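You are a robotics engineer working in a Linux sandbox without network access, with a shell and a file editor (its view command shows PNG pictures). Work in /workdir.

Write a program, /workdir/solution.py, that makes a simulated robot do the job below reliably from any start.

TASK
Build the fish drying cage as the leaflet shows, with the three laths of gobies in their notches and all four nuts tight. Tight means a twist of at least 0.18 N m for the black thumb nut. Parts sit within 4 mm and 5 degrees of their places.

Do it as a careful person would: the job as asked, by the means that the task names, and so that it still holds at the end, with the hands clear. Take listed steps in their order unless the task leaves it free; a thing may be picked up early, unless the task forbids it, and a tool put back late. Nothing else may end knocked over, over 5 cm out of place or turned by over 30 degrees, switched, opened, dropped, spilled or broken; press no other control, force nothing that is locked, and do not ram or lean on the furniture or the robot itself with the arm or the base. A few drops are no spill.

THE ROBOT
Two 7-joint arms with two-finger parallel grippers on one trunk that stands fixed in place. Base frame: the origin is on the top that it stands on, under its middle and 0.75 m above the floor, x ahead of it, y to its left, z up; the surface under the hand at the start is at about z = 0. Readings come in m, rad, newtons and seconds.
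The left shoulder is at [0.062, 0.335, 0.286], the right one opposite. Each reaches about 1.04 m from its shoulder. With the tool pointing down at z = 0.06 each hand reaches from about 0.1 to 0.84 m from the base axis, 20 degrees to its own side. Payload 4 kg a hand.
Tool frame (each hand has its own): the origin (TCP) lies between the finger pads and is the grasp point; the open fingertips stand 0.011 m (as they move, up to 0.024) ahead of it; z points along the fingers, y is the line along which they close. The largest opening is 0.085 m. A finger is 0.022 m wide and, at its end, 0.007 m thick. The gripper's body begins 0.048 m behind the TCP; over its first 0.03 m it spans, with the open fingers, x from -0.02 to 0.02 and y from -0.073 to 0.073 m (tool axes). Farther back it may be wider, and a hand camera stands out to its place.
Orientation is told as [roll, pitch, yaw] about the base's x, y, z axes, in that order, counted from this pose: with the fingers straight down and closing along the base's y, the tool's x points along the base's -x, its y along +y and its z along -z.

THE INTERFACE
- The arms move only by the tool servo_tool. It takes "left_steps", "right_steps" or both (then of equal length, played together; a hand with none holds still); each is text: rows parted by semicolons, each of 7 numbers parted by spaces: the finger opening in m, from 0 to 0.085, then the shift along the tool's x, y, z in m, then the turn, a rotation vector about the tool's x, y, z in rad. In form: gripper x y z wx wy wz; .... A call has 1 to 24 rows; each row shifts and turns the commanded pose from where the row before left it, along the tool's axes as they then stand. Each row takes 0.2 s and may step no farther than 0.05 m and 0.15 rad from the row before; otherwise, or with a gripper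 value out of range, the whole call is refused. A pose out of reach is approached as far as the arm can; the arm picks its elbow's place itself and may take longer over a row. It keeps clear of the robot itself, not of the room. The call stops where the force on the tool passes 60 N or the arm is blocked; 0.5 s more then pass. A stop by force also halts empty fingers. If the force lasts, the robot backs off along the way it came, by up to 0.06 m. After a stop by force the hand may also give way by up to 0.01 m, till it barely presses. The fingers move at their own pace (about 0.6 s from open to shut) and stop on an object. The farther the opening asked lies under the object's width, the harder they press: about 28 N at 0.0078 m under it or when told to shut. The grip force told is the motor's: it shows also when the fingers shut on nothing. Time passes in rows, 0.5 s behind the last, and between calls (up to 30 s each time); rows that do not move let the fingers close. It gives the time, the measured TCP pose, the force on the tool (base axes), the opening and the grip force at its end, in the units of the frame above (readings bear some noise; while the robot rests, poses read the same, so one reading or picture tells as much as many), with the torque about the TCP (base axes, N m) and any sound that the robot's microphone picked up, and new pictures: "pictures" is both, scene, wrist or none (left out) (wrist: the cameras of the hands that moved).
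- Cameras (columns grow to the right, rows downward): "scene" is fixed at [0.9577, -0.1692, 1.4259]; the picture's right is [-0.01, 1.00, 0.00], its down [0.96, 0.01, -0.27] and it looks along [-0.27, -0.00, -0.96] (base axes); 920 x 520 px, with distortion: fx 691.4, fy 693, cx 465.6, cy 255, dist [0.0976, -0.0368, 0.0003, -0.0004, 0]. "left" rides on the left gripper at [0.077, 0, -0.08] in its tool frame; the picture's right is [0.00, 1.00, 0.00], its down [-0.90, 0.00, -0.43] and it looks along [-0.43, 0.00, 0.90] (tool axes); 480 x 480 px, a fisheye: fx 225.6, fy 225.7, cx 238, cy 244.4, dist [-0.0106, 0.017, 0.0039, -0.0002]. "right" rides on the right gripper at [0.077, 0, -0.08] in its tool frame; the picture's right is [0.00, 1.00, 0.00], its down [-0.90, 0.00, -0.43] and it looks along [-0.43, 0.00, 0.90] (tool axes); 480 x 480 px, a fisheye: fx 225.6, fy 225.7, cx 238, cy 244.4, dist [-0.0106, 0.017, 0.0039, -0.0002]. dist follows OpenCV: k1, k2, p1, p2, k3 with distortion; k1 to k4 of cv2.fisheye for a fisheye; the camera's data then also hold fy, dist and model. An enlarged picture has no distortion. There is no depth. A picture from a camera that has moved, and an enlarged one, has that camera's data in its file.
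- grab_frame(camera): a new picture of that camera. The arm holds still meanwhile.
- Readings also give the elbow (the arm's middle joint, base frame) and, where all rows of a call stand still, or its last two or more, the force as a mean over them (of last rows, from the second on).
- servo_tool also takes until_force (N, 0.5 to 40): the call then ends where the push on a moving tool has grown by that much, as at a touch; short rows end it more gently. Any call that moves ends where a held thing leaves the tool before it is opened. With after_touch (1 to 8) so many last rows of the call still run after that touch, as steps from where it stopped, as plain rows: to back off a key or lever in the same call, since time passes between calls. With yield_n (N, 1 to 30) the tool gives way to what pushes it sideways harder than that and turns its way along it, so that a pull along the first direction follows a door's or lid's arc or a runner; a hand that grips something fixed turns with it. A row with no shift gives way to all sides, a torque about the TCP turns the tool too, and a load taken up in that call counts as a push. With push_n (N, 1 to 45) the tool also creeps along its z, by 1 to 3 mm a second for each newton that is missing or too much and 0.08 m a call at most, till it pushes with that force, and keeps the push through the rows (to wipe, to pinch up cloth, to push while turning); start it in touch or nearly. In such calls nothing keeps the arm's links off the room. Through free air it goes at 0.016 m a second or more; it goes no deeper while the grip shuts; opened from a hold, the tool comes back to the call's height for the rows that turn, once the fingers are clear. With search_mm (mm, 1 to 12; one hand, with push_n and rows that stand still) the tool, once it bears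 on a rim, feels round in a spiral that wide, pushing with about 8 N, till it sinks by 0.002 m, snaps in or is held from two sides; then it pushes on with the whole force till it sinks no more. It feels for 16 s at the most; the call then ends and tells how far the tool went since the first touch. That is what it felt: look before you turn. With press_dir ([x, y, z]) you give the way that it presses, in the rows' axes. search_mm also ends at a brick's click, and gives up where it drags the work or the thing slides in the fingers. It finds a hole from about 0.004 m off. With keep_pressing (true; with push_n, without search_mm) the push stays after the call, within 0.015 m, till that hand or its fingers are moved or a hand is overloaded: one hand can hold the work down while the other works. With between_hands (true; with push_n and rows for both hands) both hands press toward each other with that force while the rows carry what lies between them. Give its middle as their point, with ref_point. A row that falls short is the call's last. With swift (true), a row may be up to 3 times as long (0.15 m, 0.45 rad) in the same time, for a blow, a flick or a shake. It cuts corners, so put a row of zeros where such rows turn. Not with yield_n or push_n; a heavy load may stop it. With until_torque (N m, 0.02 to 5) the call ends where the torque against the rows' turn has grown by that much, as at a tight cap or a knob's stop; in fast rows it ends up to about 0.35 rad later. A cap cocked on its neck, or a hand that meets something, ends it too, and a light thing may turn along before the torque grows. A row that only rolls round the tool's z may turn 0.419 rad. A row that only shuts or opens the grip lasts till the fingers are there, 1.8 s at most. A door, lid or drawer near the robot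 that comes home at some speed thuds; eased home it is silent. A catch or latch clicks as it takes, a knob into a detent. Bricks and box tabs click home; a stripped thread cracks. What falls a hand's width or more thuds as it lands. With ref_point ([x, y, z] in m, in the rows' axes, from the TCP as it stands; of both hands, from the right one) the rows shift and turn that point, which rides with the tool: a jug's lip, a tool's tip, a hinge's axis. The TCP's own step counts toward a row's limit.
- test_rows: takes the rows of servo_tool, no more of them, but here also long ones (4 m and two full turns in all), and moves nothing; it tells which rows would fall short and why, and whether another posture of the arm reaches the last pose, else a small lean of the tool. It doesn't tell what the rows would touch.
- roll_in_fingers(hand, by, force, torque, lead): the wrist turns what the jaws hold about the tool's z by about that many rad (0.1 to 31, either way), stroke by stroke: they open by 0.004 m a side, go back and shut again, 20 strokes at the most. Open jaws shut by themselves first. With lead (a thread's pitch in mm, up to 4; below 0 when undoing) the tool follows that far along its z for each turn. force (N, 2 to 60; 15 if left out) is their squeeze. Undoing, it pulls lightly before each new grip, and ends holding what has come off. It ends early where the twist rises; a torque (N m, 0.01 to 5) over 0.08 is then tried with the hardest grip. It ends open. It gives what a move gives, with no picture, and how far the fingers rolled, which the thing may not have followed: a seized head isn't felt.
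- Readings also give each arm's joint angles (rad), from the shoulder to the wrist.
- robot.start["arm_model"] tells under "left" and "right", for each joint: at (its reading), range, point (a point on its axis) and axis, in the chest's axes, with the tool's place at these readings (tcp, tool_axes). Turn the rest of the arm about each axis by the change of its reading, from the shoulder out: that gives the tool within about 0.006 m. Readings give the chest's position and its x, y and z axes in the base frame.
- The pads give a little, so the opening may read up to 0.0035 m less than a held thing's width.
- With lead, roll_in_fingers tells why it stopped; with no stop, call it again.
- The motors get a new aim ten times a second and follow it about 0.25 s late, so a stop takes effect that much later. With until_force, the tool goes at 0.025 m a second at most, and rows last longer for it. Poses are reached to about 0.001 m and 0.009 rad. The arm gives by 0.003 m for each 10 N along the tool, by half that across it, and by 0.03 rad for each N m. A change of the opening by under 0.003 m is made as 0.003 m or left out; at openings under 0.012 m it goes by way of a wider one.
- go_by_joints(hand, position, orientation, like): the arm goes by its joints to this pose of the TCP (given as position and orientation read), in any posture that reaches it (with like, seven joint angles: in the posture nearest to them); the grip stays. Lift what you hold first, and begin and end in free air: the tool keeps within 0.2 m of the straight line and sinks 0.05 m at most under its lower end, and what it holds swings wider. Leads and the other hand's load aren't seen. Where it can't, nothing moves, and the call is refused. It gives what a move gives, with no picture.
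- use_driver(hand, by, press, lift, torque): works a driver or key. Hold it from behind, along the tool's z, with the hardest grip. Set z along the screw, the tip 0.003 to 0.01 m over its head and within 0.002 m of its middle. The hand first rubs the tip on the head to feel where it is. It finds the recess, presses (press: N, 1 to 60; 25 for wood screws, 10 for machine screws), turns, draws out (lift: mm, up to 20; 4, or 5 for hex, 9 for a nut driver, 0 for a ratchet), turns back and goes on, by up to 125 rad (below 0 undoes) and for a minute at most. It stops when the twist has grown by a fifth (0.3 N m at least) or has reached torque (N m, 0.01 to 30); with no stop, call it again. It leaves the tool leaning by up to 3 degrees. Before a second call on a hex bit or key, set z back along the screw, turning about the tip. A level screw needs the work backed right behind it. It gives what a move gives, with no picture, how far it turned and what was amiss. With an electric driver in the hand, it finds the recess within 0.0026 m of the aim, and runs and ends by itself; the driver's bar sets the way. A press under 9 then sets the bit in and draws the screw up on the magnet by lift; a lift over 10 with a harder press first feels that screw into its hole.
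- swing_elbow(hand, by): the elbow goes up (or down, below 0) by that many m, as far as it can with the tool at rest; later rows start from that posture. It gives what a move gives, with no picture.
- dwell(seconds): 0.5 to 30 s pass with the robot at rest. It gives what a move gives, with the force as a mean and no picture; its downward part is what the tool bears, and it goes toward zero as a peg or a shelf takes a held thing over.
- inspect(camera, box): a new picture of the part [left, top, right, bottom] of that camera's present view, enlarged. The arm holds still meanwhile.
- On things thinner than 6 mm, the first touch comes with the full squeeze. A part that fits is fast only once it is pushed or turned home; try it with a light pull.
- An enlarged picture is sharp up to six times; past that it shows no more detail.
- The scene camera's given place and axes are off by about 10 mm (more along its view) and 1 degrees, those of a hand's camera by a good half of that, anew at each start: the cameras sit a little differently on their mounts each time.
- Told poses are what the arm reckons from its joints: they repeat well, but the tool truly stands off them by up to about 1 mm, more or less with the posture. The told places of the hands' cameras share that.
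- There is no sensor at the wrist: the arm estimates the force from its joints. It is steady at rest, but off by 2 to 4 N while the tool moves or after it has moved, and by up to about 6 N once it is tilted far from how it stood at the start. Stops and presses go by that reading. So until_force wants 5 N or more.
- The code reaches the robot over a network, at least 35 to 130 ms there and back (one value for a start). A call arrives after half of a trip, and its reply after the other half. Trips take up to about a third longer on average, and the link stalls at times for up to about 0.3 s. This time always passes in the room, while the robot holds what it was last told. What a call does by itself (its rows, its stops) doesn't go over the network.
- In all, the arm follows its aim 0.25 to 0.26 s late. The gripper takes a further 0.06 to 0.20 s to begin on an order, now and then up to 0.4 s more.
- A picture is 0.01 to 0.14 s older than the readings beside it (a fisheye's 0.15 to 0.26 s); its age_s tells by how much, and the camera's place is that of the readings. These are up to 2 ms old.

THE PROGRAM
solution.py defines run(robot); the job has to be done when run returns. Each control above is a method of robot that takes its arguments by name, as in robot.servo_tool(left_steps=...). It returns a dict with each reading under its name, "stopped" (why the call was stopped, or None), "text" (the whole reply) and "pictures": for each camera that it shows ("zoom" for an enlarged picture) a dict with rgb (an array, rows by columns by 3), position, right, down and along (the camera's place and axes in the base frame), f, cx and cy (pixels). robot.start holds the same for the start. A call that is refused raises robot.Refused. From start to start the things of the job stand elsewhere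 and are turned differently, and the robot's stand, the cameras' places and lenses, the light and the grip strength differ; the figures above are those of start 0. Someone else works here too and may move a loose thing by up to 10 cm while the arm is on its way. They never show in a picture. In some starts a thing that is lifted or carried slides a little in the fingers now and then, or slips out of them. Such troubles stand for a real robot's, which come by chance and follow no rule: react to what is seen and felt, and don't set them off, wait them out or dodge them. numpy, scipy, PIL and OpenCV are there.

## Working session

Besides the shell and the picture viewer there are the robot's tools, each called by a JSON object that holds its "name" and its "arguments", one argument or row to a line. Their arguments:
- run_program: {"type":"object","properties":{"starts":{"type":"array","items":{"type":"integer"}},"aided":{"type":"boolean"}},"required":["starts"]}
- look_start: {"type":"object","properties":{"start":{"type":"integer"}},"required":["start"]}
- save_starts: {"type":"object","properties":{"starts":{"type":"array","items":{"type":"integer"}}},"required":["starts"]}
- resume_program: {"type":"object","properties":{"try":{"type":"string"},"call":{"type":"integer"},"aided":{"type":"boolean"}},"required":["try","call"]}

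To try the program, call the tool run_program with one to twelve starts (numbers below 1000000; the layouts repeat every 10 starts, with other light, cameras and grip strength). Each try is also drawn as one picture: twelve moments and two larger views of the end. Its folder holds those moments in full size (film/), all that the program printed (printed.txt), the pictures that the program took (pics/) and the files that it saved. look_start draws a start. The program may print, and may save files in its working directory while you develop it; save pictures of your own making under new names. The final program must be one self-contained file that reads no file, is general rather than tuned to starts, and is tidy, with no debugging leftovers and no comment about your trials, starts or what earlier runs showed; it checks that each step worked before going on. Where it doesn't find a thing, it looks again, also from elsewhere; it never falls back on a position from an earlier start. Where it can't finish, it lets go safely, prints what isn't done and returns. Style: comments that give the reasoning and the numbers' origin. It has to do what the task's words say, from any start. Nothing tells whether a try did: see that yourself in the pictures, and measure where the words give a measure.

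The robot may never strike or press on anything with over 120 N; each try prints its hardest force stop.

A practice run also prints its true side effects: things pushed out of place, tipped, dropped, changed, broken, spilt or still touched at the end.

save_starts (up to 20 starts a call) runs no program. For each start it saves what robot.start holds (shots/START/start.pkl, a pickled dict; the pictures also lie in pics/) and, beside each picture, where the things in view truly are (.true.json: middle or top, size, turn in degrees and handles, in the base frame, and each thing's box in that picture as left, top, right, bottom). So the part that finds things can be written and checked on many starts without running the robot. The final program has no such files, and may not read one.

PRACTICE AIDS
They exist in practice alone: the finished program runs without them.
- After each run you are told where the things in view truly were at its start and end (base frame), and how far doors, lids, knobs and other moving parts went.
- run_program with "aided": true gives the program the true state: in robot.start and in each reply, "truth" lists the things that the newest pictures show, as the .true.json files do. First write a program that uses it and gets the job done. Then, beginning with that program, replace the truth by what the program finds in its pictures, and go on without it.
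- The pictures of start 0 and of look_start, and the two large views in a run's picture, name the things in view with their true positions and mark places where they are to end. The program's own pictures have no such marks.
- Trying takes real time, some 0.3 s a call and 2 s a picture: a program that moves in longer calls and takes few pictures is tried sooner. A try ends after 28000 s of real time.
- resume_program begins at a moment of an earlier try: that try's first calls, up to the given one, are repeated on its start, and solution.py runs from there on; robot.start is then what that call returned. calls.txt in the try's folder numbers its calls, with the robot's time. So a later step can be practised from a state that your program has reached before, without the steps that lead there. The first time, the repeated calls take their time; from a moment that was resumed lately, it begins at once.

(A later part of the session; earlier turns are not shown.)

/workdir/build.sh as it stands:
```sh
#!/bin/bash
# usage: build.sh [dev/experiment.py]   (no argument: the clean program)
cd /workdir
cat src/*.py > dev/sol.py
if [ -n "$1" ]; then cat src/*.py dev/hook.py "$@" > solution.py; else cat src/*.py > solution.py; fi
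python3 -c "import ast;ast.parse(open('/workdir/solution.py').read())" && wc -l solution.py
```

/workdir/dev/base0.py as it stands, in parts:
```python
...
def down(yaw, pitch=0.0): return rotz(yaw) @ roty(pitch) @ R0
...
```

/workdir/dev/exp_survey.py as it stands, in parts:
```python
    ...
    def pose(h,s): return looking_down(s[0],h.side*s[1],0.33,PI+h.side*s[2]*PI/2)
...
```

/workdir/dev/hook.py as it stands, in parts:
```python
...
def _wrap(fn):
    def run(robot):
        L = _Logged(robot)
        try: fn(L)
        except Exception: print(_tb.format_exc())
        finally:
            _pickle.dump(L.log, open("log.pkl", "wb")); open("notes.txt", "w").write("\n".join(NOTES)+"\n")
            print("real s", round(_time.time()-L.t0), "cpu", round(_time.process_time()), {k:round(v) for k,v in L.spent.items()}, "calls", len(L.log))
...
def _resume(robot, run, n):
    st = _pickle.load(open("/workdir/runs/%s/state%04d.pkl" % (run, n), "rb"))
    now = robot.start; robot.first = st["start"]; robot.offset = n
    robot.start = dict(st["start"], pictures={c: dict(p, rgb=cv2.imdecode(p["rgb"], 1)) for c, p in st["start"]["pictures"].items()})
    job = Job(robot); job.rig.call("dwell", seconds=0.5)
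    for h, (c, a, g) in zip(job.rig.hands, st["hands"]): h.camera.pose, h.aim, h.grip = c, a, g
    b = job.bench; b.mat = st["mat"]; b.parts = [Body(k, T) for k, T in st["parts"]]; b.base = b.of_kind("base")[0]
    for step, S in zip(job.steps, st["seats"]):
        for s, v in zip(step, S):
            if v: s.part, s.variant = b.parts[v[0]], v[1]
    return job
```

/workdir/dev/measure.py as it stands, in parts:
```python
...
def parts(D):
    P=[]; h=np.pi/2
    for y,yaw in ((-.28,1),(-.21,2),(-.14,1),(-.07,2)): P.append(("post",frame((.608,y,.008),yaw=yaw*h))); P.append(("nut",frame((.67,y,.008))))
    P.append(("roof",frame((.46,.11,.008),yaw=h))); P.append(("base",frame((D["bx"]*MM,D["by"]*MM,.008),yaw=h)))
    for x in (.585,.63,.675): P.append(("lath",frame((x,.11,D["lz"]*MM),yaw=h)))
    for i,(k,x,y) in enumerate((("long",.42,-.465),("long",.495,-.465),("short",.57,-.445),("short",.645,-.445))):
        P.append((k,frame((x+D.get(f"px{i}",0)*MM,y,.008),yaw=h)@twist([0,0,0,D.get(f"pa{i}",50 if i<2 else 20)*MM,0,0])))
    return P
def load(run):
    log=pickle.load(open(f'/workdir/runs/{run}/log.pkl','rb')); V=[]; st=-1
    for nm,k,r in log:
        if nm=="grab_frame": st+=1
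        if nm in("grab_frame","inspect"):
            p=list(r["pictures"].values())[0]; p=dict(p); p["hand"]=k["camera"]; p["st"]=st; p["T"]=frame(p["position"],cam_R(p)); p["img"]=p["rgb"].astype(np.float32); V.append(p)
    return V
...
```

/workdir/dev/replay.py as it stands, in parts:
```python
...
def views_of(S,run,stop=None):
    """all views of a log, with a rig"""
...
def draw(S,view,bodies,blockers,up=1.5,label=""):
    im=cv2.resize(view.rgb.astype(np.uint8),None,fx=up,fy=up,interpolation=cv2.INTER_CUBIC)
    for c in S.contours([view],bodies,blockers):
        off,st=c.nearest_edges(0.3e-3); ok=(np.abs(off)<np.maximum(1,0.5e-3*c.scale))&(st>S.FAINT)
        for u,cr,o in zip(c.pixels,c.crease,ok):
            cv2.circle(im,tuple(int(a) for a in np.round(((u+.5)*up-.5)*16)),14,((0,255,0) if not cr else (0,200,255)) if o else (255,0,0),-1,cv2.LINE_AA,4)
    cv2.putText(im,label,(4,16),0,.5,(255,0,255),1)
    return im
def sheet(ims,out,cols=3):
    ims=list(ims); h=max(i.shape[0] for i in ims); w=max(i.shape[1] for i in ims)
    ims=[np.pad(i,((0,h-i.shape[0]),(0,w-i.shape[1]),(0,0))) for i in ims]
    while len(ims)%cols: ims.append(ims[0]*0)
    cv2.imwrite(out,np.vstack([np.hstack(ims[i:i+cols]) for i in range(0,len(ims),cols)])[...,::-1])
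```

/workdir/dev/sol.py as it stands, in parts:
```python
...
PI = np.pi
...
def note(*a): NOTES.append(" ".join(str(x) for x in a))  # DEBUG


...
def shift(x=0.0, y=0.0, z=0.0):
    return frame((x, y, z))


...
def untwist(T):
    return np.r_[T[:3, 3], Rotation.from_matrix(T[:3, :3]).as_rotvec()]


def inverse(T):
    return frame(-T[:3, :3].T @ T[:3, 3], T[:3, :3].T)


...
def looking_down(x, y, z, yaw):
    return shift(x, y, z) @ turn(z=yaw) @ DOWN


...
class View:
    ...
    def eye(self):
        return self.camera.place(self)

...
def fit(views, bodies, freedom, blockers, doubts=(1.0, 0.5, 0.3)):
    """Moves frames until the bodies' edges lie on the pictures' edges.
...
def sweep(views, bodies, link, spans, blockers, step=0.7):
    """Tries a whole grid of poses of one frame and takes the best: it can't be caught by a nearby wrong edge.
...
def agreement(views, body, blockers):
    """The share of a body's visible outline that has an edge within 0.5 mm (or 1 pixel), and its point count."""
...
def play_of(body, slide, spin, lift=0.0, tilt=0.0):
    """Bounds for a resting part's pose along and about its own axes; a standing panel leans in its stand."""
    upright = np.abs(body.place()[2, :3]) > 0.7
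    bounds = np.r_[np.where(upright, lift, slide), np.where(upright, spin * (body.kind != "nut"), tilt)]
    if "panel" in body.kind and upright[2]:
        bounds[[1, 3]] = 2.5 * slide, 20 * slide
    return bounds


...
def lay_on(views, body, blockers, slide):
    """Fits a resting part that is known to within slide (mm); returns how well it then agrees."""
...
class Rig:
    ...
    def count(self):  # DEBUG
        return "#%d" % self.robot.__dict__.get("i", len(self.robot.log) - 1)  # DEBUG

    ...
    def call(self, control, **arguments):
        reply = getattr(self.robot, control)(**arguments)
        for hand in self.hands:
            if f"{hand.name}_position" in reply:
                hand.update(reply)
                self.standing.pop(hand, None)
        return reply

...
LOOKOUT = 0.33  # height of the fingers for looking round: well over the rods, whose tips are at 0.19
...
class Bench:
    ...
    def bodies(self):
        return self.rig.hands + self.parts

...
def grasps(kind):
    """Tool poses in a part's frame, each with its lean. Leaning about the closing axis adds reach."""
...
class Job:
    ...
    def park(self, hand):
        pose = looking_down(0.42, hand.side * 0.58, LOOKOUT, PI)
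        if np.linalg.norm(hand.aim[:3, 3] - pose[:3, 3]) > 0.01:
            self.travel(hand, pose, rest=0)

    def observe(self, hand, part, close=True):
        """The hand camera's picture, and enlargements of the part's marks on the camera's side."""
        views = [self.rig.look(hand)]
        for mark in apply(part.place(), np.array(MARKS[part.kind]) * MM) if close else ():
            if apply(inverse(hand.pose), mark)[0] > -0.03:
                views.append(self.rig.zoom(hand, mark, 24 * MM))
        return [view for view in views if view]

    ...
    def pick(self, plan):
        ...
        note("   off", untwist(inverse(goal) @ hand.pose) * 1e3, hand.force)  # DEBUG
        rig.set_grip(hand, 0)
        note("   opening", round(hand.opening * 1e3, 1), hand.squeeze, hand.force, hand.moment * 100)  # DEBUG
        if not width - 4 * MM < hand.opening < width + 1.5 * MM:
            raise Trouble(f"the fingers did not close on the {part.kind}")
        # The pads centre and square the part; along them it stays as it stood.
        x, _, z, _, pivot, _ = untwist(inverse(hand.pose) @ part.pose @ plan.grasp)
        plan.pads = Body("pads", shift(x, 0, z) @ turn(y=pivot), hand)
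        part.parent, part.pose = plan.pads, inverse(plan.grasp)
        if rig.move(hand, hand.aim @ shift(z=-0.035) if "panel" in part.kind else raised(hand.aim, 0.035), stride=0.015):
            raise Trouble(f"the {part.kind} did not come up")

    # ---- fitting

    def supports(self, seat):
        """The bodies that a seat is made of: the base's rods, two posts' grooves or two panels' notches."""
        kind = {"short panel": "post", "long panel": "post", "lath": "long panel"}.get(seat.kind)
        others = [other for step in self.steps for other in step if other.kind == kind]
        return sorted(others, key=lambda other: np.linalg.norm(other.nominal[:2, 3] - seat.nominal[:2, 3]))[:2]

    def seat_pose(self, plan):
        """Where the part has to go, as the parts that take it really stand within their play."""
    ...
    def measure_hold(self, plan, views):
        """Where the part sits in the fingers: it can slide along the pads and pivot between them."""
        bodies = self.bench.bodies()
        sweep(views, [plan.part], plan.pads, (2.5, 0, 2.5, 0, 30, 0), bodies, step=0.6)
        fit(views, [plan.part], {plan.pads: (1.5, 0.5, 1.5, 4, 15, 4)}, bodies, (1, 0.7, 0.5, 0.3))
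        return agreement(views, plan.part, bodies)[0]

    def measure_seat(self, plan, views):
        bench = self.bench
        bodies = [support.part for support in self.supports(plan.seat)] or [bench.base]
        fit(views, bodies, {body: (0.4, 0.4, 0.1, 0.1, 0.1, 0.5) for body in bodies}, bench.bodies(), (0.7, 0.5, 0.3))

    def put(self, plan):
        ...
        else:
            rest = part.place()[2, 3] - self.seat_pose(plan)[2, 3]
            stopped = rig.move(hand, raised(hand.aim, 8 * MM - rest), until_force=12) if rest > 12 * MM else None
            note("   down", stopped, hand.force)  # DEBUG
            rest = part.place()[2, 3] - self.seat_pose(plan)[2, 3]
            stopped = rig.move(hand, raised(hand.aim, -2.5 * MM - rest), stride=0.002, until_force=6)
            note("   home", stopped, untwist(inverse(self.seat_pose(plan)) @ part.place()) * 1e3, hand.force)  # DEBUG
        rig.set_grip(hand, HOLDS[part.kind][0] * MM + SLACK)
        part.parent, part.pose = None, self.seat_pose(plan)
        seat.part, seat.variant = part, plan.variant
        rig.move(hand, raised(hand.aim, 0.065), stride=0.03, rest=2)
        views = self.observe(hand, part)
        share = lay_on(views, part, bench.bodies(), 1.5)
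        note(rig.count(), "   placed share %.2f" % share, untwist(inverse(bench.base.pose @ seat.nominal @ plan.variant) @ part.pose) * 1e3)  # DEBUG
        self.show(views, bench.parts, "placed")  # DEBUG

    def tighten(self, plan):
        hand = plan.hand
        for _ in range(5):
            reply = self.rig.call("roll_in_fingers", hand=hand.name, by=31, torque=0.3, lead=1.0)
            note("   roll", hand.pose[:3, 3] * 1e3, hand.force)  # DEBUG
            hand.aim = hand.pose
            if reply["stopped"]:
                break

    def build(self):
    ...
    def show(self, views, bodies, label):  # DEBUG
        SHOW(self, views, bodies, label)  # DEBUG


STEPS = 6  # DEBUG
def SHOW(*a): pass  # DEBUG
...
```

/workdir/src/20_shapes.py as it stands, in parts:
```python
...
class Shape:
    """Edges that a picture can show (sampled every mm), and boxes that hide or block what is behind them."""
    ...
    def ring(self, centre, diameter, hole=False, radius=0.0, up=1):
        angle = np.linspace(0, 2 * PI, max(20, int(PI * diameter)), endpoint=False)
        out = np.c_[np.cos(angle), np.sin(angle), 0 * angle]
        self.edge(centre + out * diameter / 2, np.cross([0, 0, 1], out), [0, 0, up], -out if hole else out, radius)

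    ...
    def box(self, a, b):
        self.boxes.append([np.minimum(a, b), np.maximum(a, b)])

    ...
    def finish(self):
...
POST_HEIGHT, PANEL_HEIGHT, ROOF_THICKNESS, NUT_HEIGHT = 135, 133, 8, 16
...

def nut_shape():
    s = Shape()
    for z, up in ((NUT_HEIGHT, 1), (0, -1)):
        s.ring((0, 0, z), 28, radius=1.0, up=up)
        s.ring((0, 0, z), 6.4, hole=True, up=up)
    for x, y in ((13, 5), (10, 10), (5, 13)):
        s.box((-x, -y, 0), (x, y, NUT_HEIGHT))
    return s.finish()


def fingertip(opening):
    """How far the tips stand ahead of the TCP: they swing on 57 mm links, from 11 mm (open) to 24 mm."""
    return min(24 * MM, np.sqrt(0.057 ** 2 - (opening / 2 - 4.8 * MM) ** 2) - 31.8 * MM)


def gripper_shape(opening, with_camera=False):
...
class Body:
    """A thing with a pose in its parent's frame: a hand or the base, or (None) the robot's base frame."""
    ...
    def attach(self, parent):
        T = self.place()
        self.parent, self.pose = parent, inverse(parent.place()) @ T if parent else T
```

View /tmp/a.png

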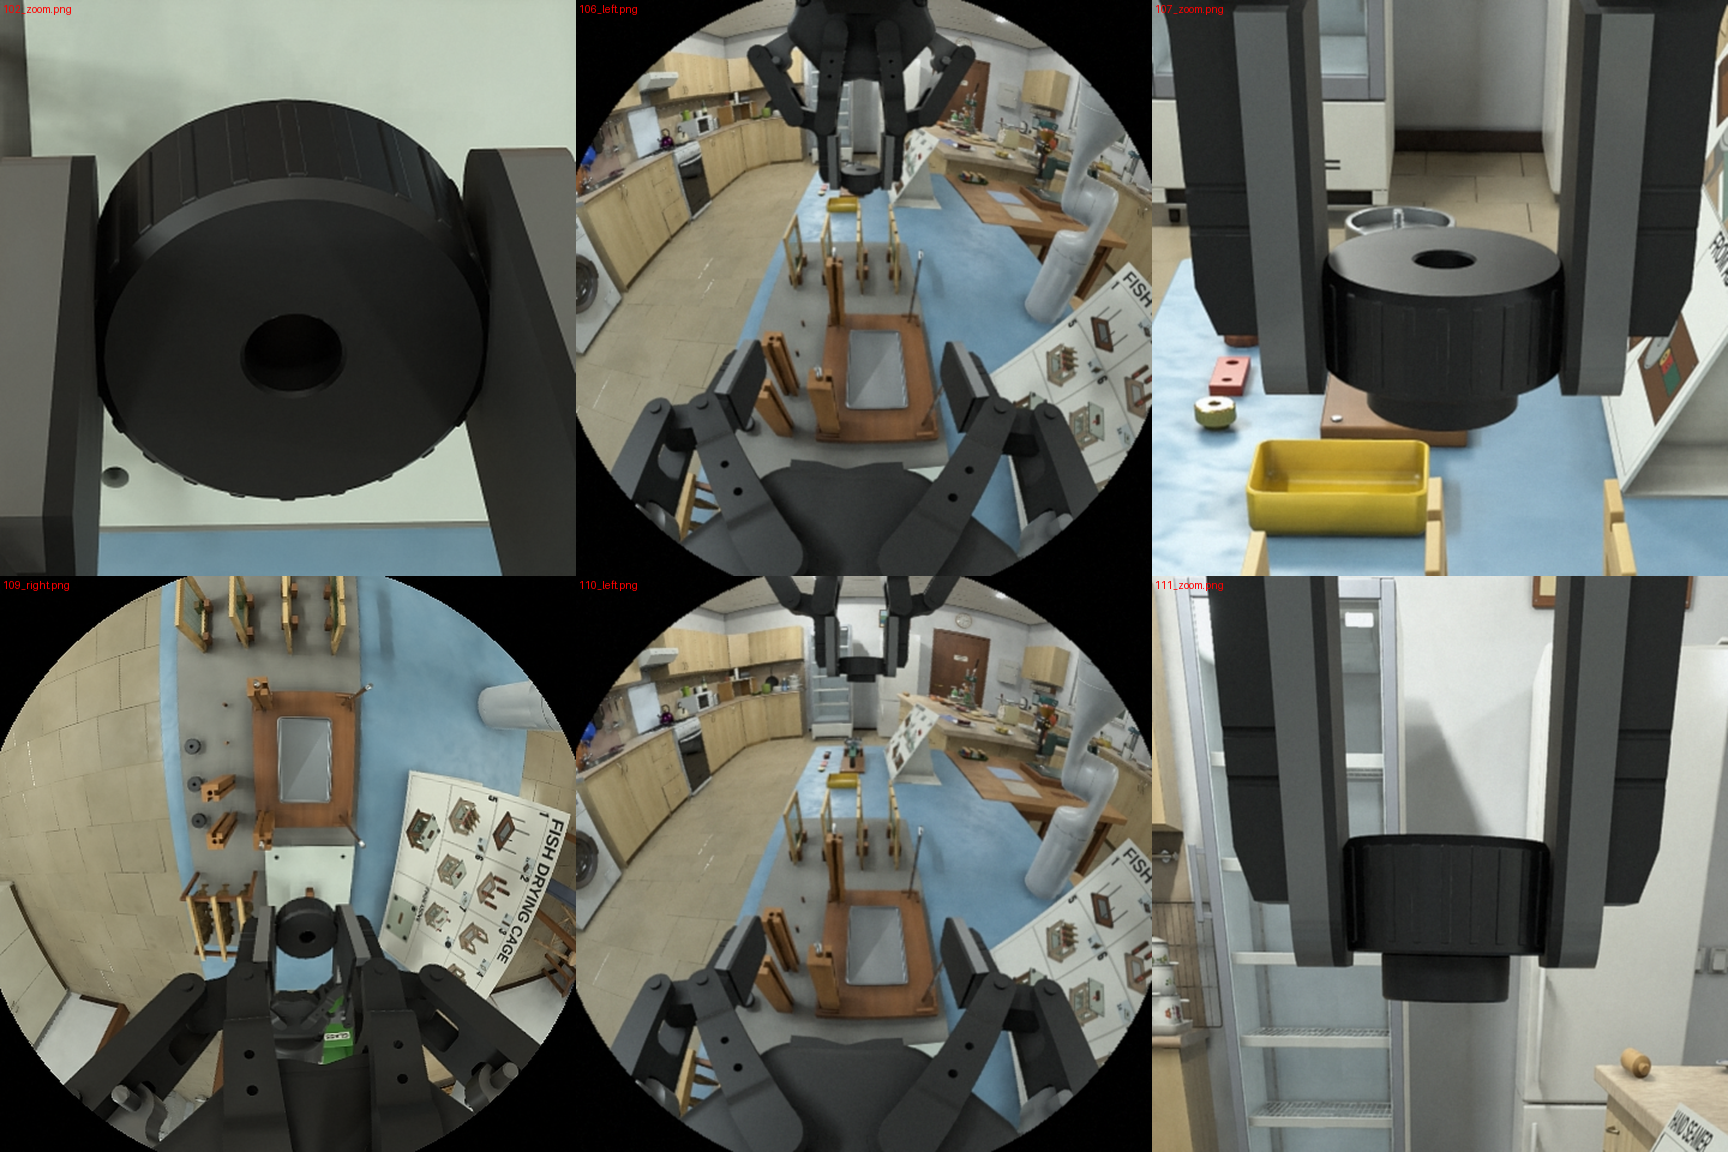

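```bash
cd /workdir && python3 - <<'EOF'
p='/workdir/src/20_shapes.py'
s=open(p).read()
a=s.index('def nut_shape'); b=s.index('def fingertip')
s=s[:a]+'''def nut_shape():
    """A knurled head, 28 mm over its ribs, on a hub that goes down."""
    s = Shape()
    s.ring((0, 0, NUT_HEIGHT), 27.6, radius=1.2)
    s.ring((0, 0, 4.5), 27.6, radius=0.6, up=-1)
    s.ring((0, 0, 0), 16.8, radius=0.3, up=-1)
    for z, up in ((NUT_HEIGHT, 1), (0, -1)):
        s.ring((0, 0, z), 6.6, hole=True, up=up)
    for x, y in ((13, 4.5), (11.4, 7.6), (9.7, 9.7), (7.6, 11.4), (4.5, 13)):
        s.box((-x, -y, 4.5), (x, y, NUT_HEIGHT))
        s.box((-0.6 * x, -0.6 * y, 0), (0.6 * x, 0.6 * y, 5.5))
    return s.finish()


'''+s[b:]
open(p,'w').write(s)

p='/workdir/src/40_search.py'
s=open(p).read()
s=s.replace("bounds[[1, 3]] = 2.5 * slide, 20 * slide","bounds[[1, 3]] = 2 * slide, 110 * (lift == 0) + 20 * (lift > 0)")
open(p,'w').write(s)

p='/workdir/src/80_job.py'
s=open(p).read()
s=s.replace('''        part.parent, part.pose = plan.pads, inverse(plan.grasp)
''','''        part.parent, part.pose = plan.pads, inverse(plan.grasp)
        views, before = self.observe(hand, part), plan.pads.pose
        fit(views, [part], {plan.pads: (1, 0.4, 0.1, 3, 1, 4)}, bench.bodies(), (0.7, 0.5, 0.3))
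        note(rig.count(), "   held share %.2f" % agreement(views, part, bench.bodies())[0], untwist(before) * 1e3, "->", untwist(plan.pads.pose) * 1e3)  # DEBUG
        self.show(views, [part], "held")  # DEBUG
''')
a=s.index("        sweep(views, [plan.part], plan.pads"); b=s.index("    def measure_seat")
s=s[:a]+'''        before, share = plan.pads.pose, agreement(views, plan.part, bodies)[0]
        sweep(views, [plan.part], plan.pads, (3, 0, 10, 0, 80, 0), bodies, step=0.7)
        fit(views, [plan.part], {plan.pads: (1, 0.3, 1, 3, 10, 3)}, bodies, (1, 0.7, 0.5, 0.3))
        better = agreement(views, plan.part, bodies)[0]
        note("   hold %.2f %.2f" % (share, better), untwist(inverse(before) @ plan.pads.pose) * 1e3)  # DEBUG
        if better > share + 0.08:
            note("   SLID")  # DEBUG
            return better
        plan.pads.pose = before
        return share

'''+s[b:]
s=s.replace('''        bodies = [support.part for support in self.supports(plan.seat)] or [bench.base]
        fit(views, bodies, {body: (0.4, 0.4, 0.1, 0.1, 0.1, 0.5) for body in bodies}, bench.bodies(), (0.7, 0.5, 0.3))
''','''        cage = [bench.base] + [seat.part for step in self.steps for seat in step if seat.part]
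        sweep(views, cage, bench.base, (3, 3, 0, 0, 0, 15), bench.bodies())
        fit(views, cage, {bench.base: (1, 1, 0.1, 0.1, 0.1, 3)}, bench.bodies(), (0.7, 0.5, 0.3))
''')
s=s.replace('''        part.parent, part.pose = None, self.seat_pose(plan)
''','''        part.parent, part.pose = bench.base, inverse(bench.base.pose) @ self.seat_pose(plan)
''')
s=s.replace("untwist(inverse(bench.base.pose @ seat.nominal @ plan.variant) @ part.pose)","untwist(inverse(seat.nominal @ plan.variant) @ part.pose)")
s=s.replace('''        for _ in range(5):
            reply = self.rig.call("roll_in_fingers", hand=hand.name, by=31, torque=0.3, lead=1.0)
''','''        for _ in range(ROLLS):
            reply = self.rig.call("roll_in_fingers", hand=hand.name, by=31 if ROLLS > 1 else 2.5, torque=0.3, lead=1.0)
''')
s=s.replace("STEPS = 6  # DEBUG","STEPS, ROLLS = 6, 5  # DEBUG")
s=s.replace("pose = looking_down(0.42, hand.side * 0.58, LOOKOUT, PI)","pose = looking_down(0.42, hand.side * 0.58, LOOKOUT, PI)")
open(p,'w').write(s)
p='/workdir/dev/hook.py'
s=open(p).read()
s=s.replace('''            if v: s.part, s.variant = b.parts[v[0]], v[1]''','''            if v: s.part, s.variant = b.parts[v[0]], v[1]; s.part.attach(b.base)''')
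s=s.replace("except Exception: print(_tb.format_exc())","except Exception: note(_tb.format_exc()); print(_tb.format_exc().strip().split('\\n')[-1][:200])")
open(p,'w').write(s)
EOF
cat > dev/exp_job.py <<'EOF'
STEPS, ROLLS = 6, 1
run=_wrap(lambda robot: Job(robot).build())
EOF
./build.sh dev/exp_job.py; cd dev; cat > k.py <<'EOF'
from replay import *
import sol as S
np.set_printoptions(precision=2,suppress=True,linewidth=190)
st=pickle.load(open("/workdir/runs/011_start0/state0394.pkl","rb"))
rig,V=views_of(S,"011_start0",470)
for h,(c,a,g) in zip(rig.hands,st["hands"]): h.camera.pose=c
ims=[]
for idx,x,y in ((372,.67,-.28),(397,.67,-.21),(420,.67,-.14),(446,.67,-.07)):
    vs=[v for v in V if idx-1<=v.index<=idx]
    b=S.Body("nut",S.shift(x,y,.008)); sh=S.lay_on(vs,b,rig.hands+[b],2.5); print(sh,b.pose[:3,3]*1e3)
    ims.append(draw(S,vs[-1],[b],rig.hands+[b],1))
for idx in (381,406,429,455):
    vs=[v for v in V if idx-1<=v.index<=idx]
    pads=S.Body("pads",np.eye(4),rig.hands[1]); b=S.Body("nut",S.inverse(next(S.grasps("nut"))[0]),pads)
    S.fit(vs,[b],{pads:(1,.4,.1,3,1,4)},rig.hands+[b],(1,.7,.5,.3)); print(S.agreement(vs,b,rig.hands+[b]),S.untwist(pads.pose)*1e3,end=" ")
    ims.append(draw(S,vs[-1],[b],rig.hands+[b],1))
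    S.fit(vs,[b],{pads:(3,.4,3,3,10,4)},rig.hands+[b],(1,.7,.5,.3)); print(S.agreement(vs,b,rig.hands+[b]),S.untwist(pads.pose)*1e3)
sheet(ims,"/tmp/a.png",4)
EOF
python3 k.py
```

```text
1252 solution.py
0.8726703179996628 [ 669.7  -281.05    8.49]
0.8672323822211164 [ 669.82 -210.88    8.49]
0.8851082323914391 [ 669.84 -140.88    8.53]
0.8425758349268164 [670.14 -71.19   8.46]
(np.float64(0.8999849023745914), 183) [-0.28  0.18 -0.01  0.06 -0.02 -0.  ] (np.float64(0.8999849023745914), 183) [-0.1   0.17 -0.24  0.28 -1.35 -0.  ]
(np.float64(0.8641769671252018), 186) [ 0.69 -0.    0.04 -0.33 -0.02  0.  ] (np.float64(0.8519237855665452), 189) [ 0.01  0.1   1.16 -0.58 -5.29  0.  ]
(np.float64(0.81522705996436), 186) [ 0.55  0.12 -0.03 -0.45 -0.   -0.  ] (np.float64(0.8901722178950474), 185) [ 1.51  0.05 -1.38 -0.72 -4.42  0.  ]
(np.float64(0.879117289455561), 175) [ 0.44  0.16 -0.01 -0.13 -0.03  0.  ] (np.float64(0.880770949766998), 174) [ 0.76  0.15 -0.39 -0.25 -4.01  0.  ]
```

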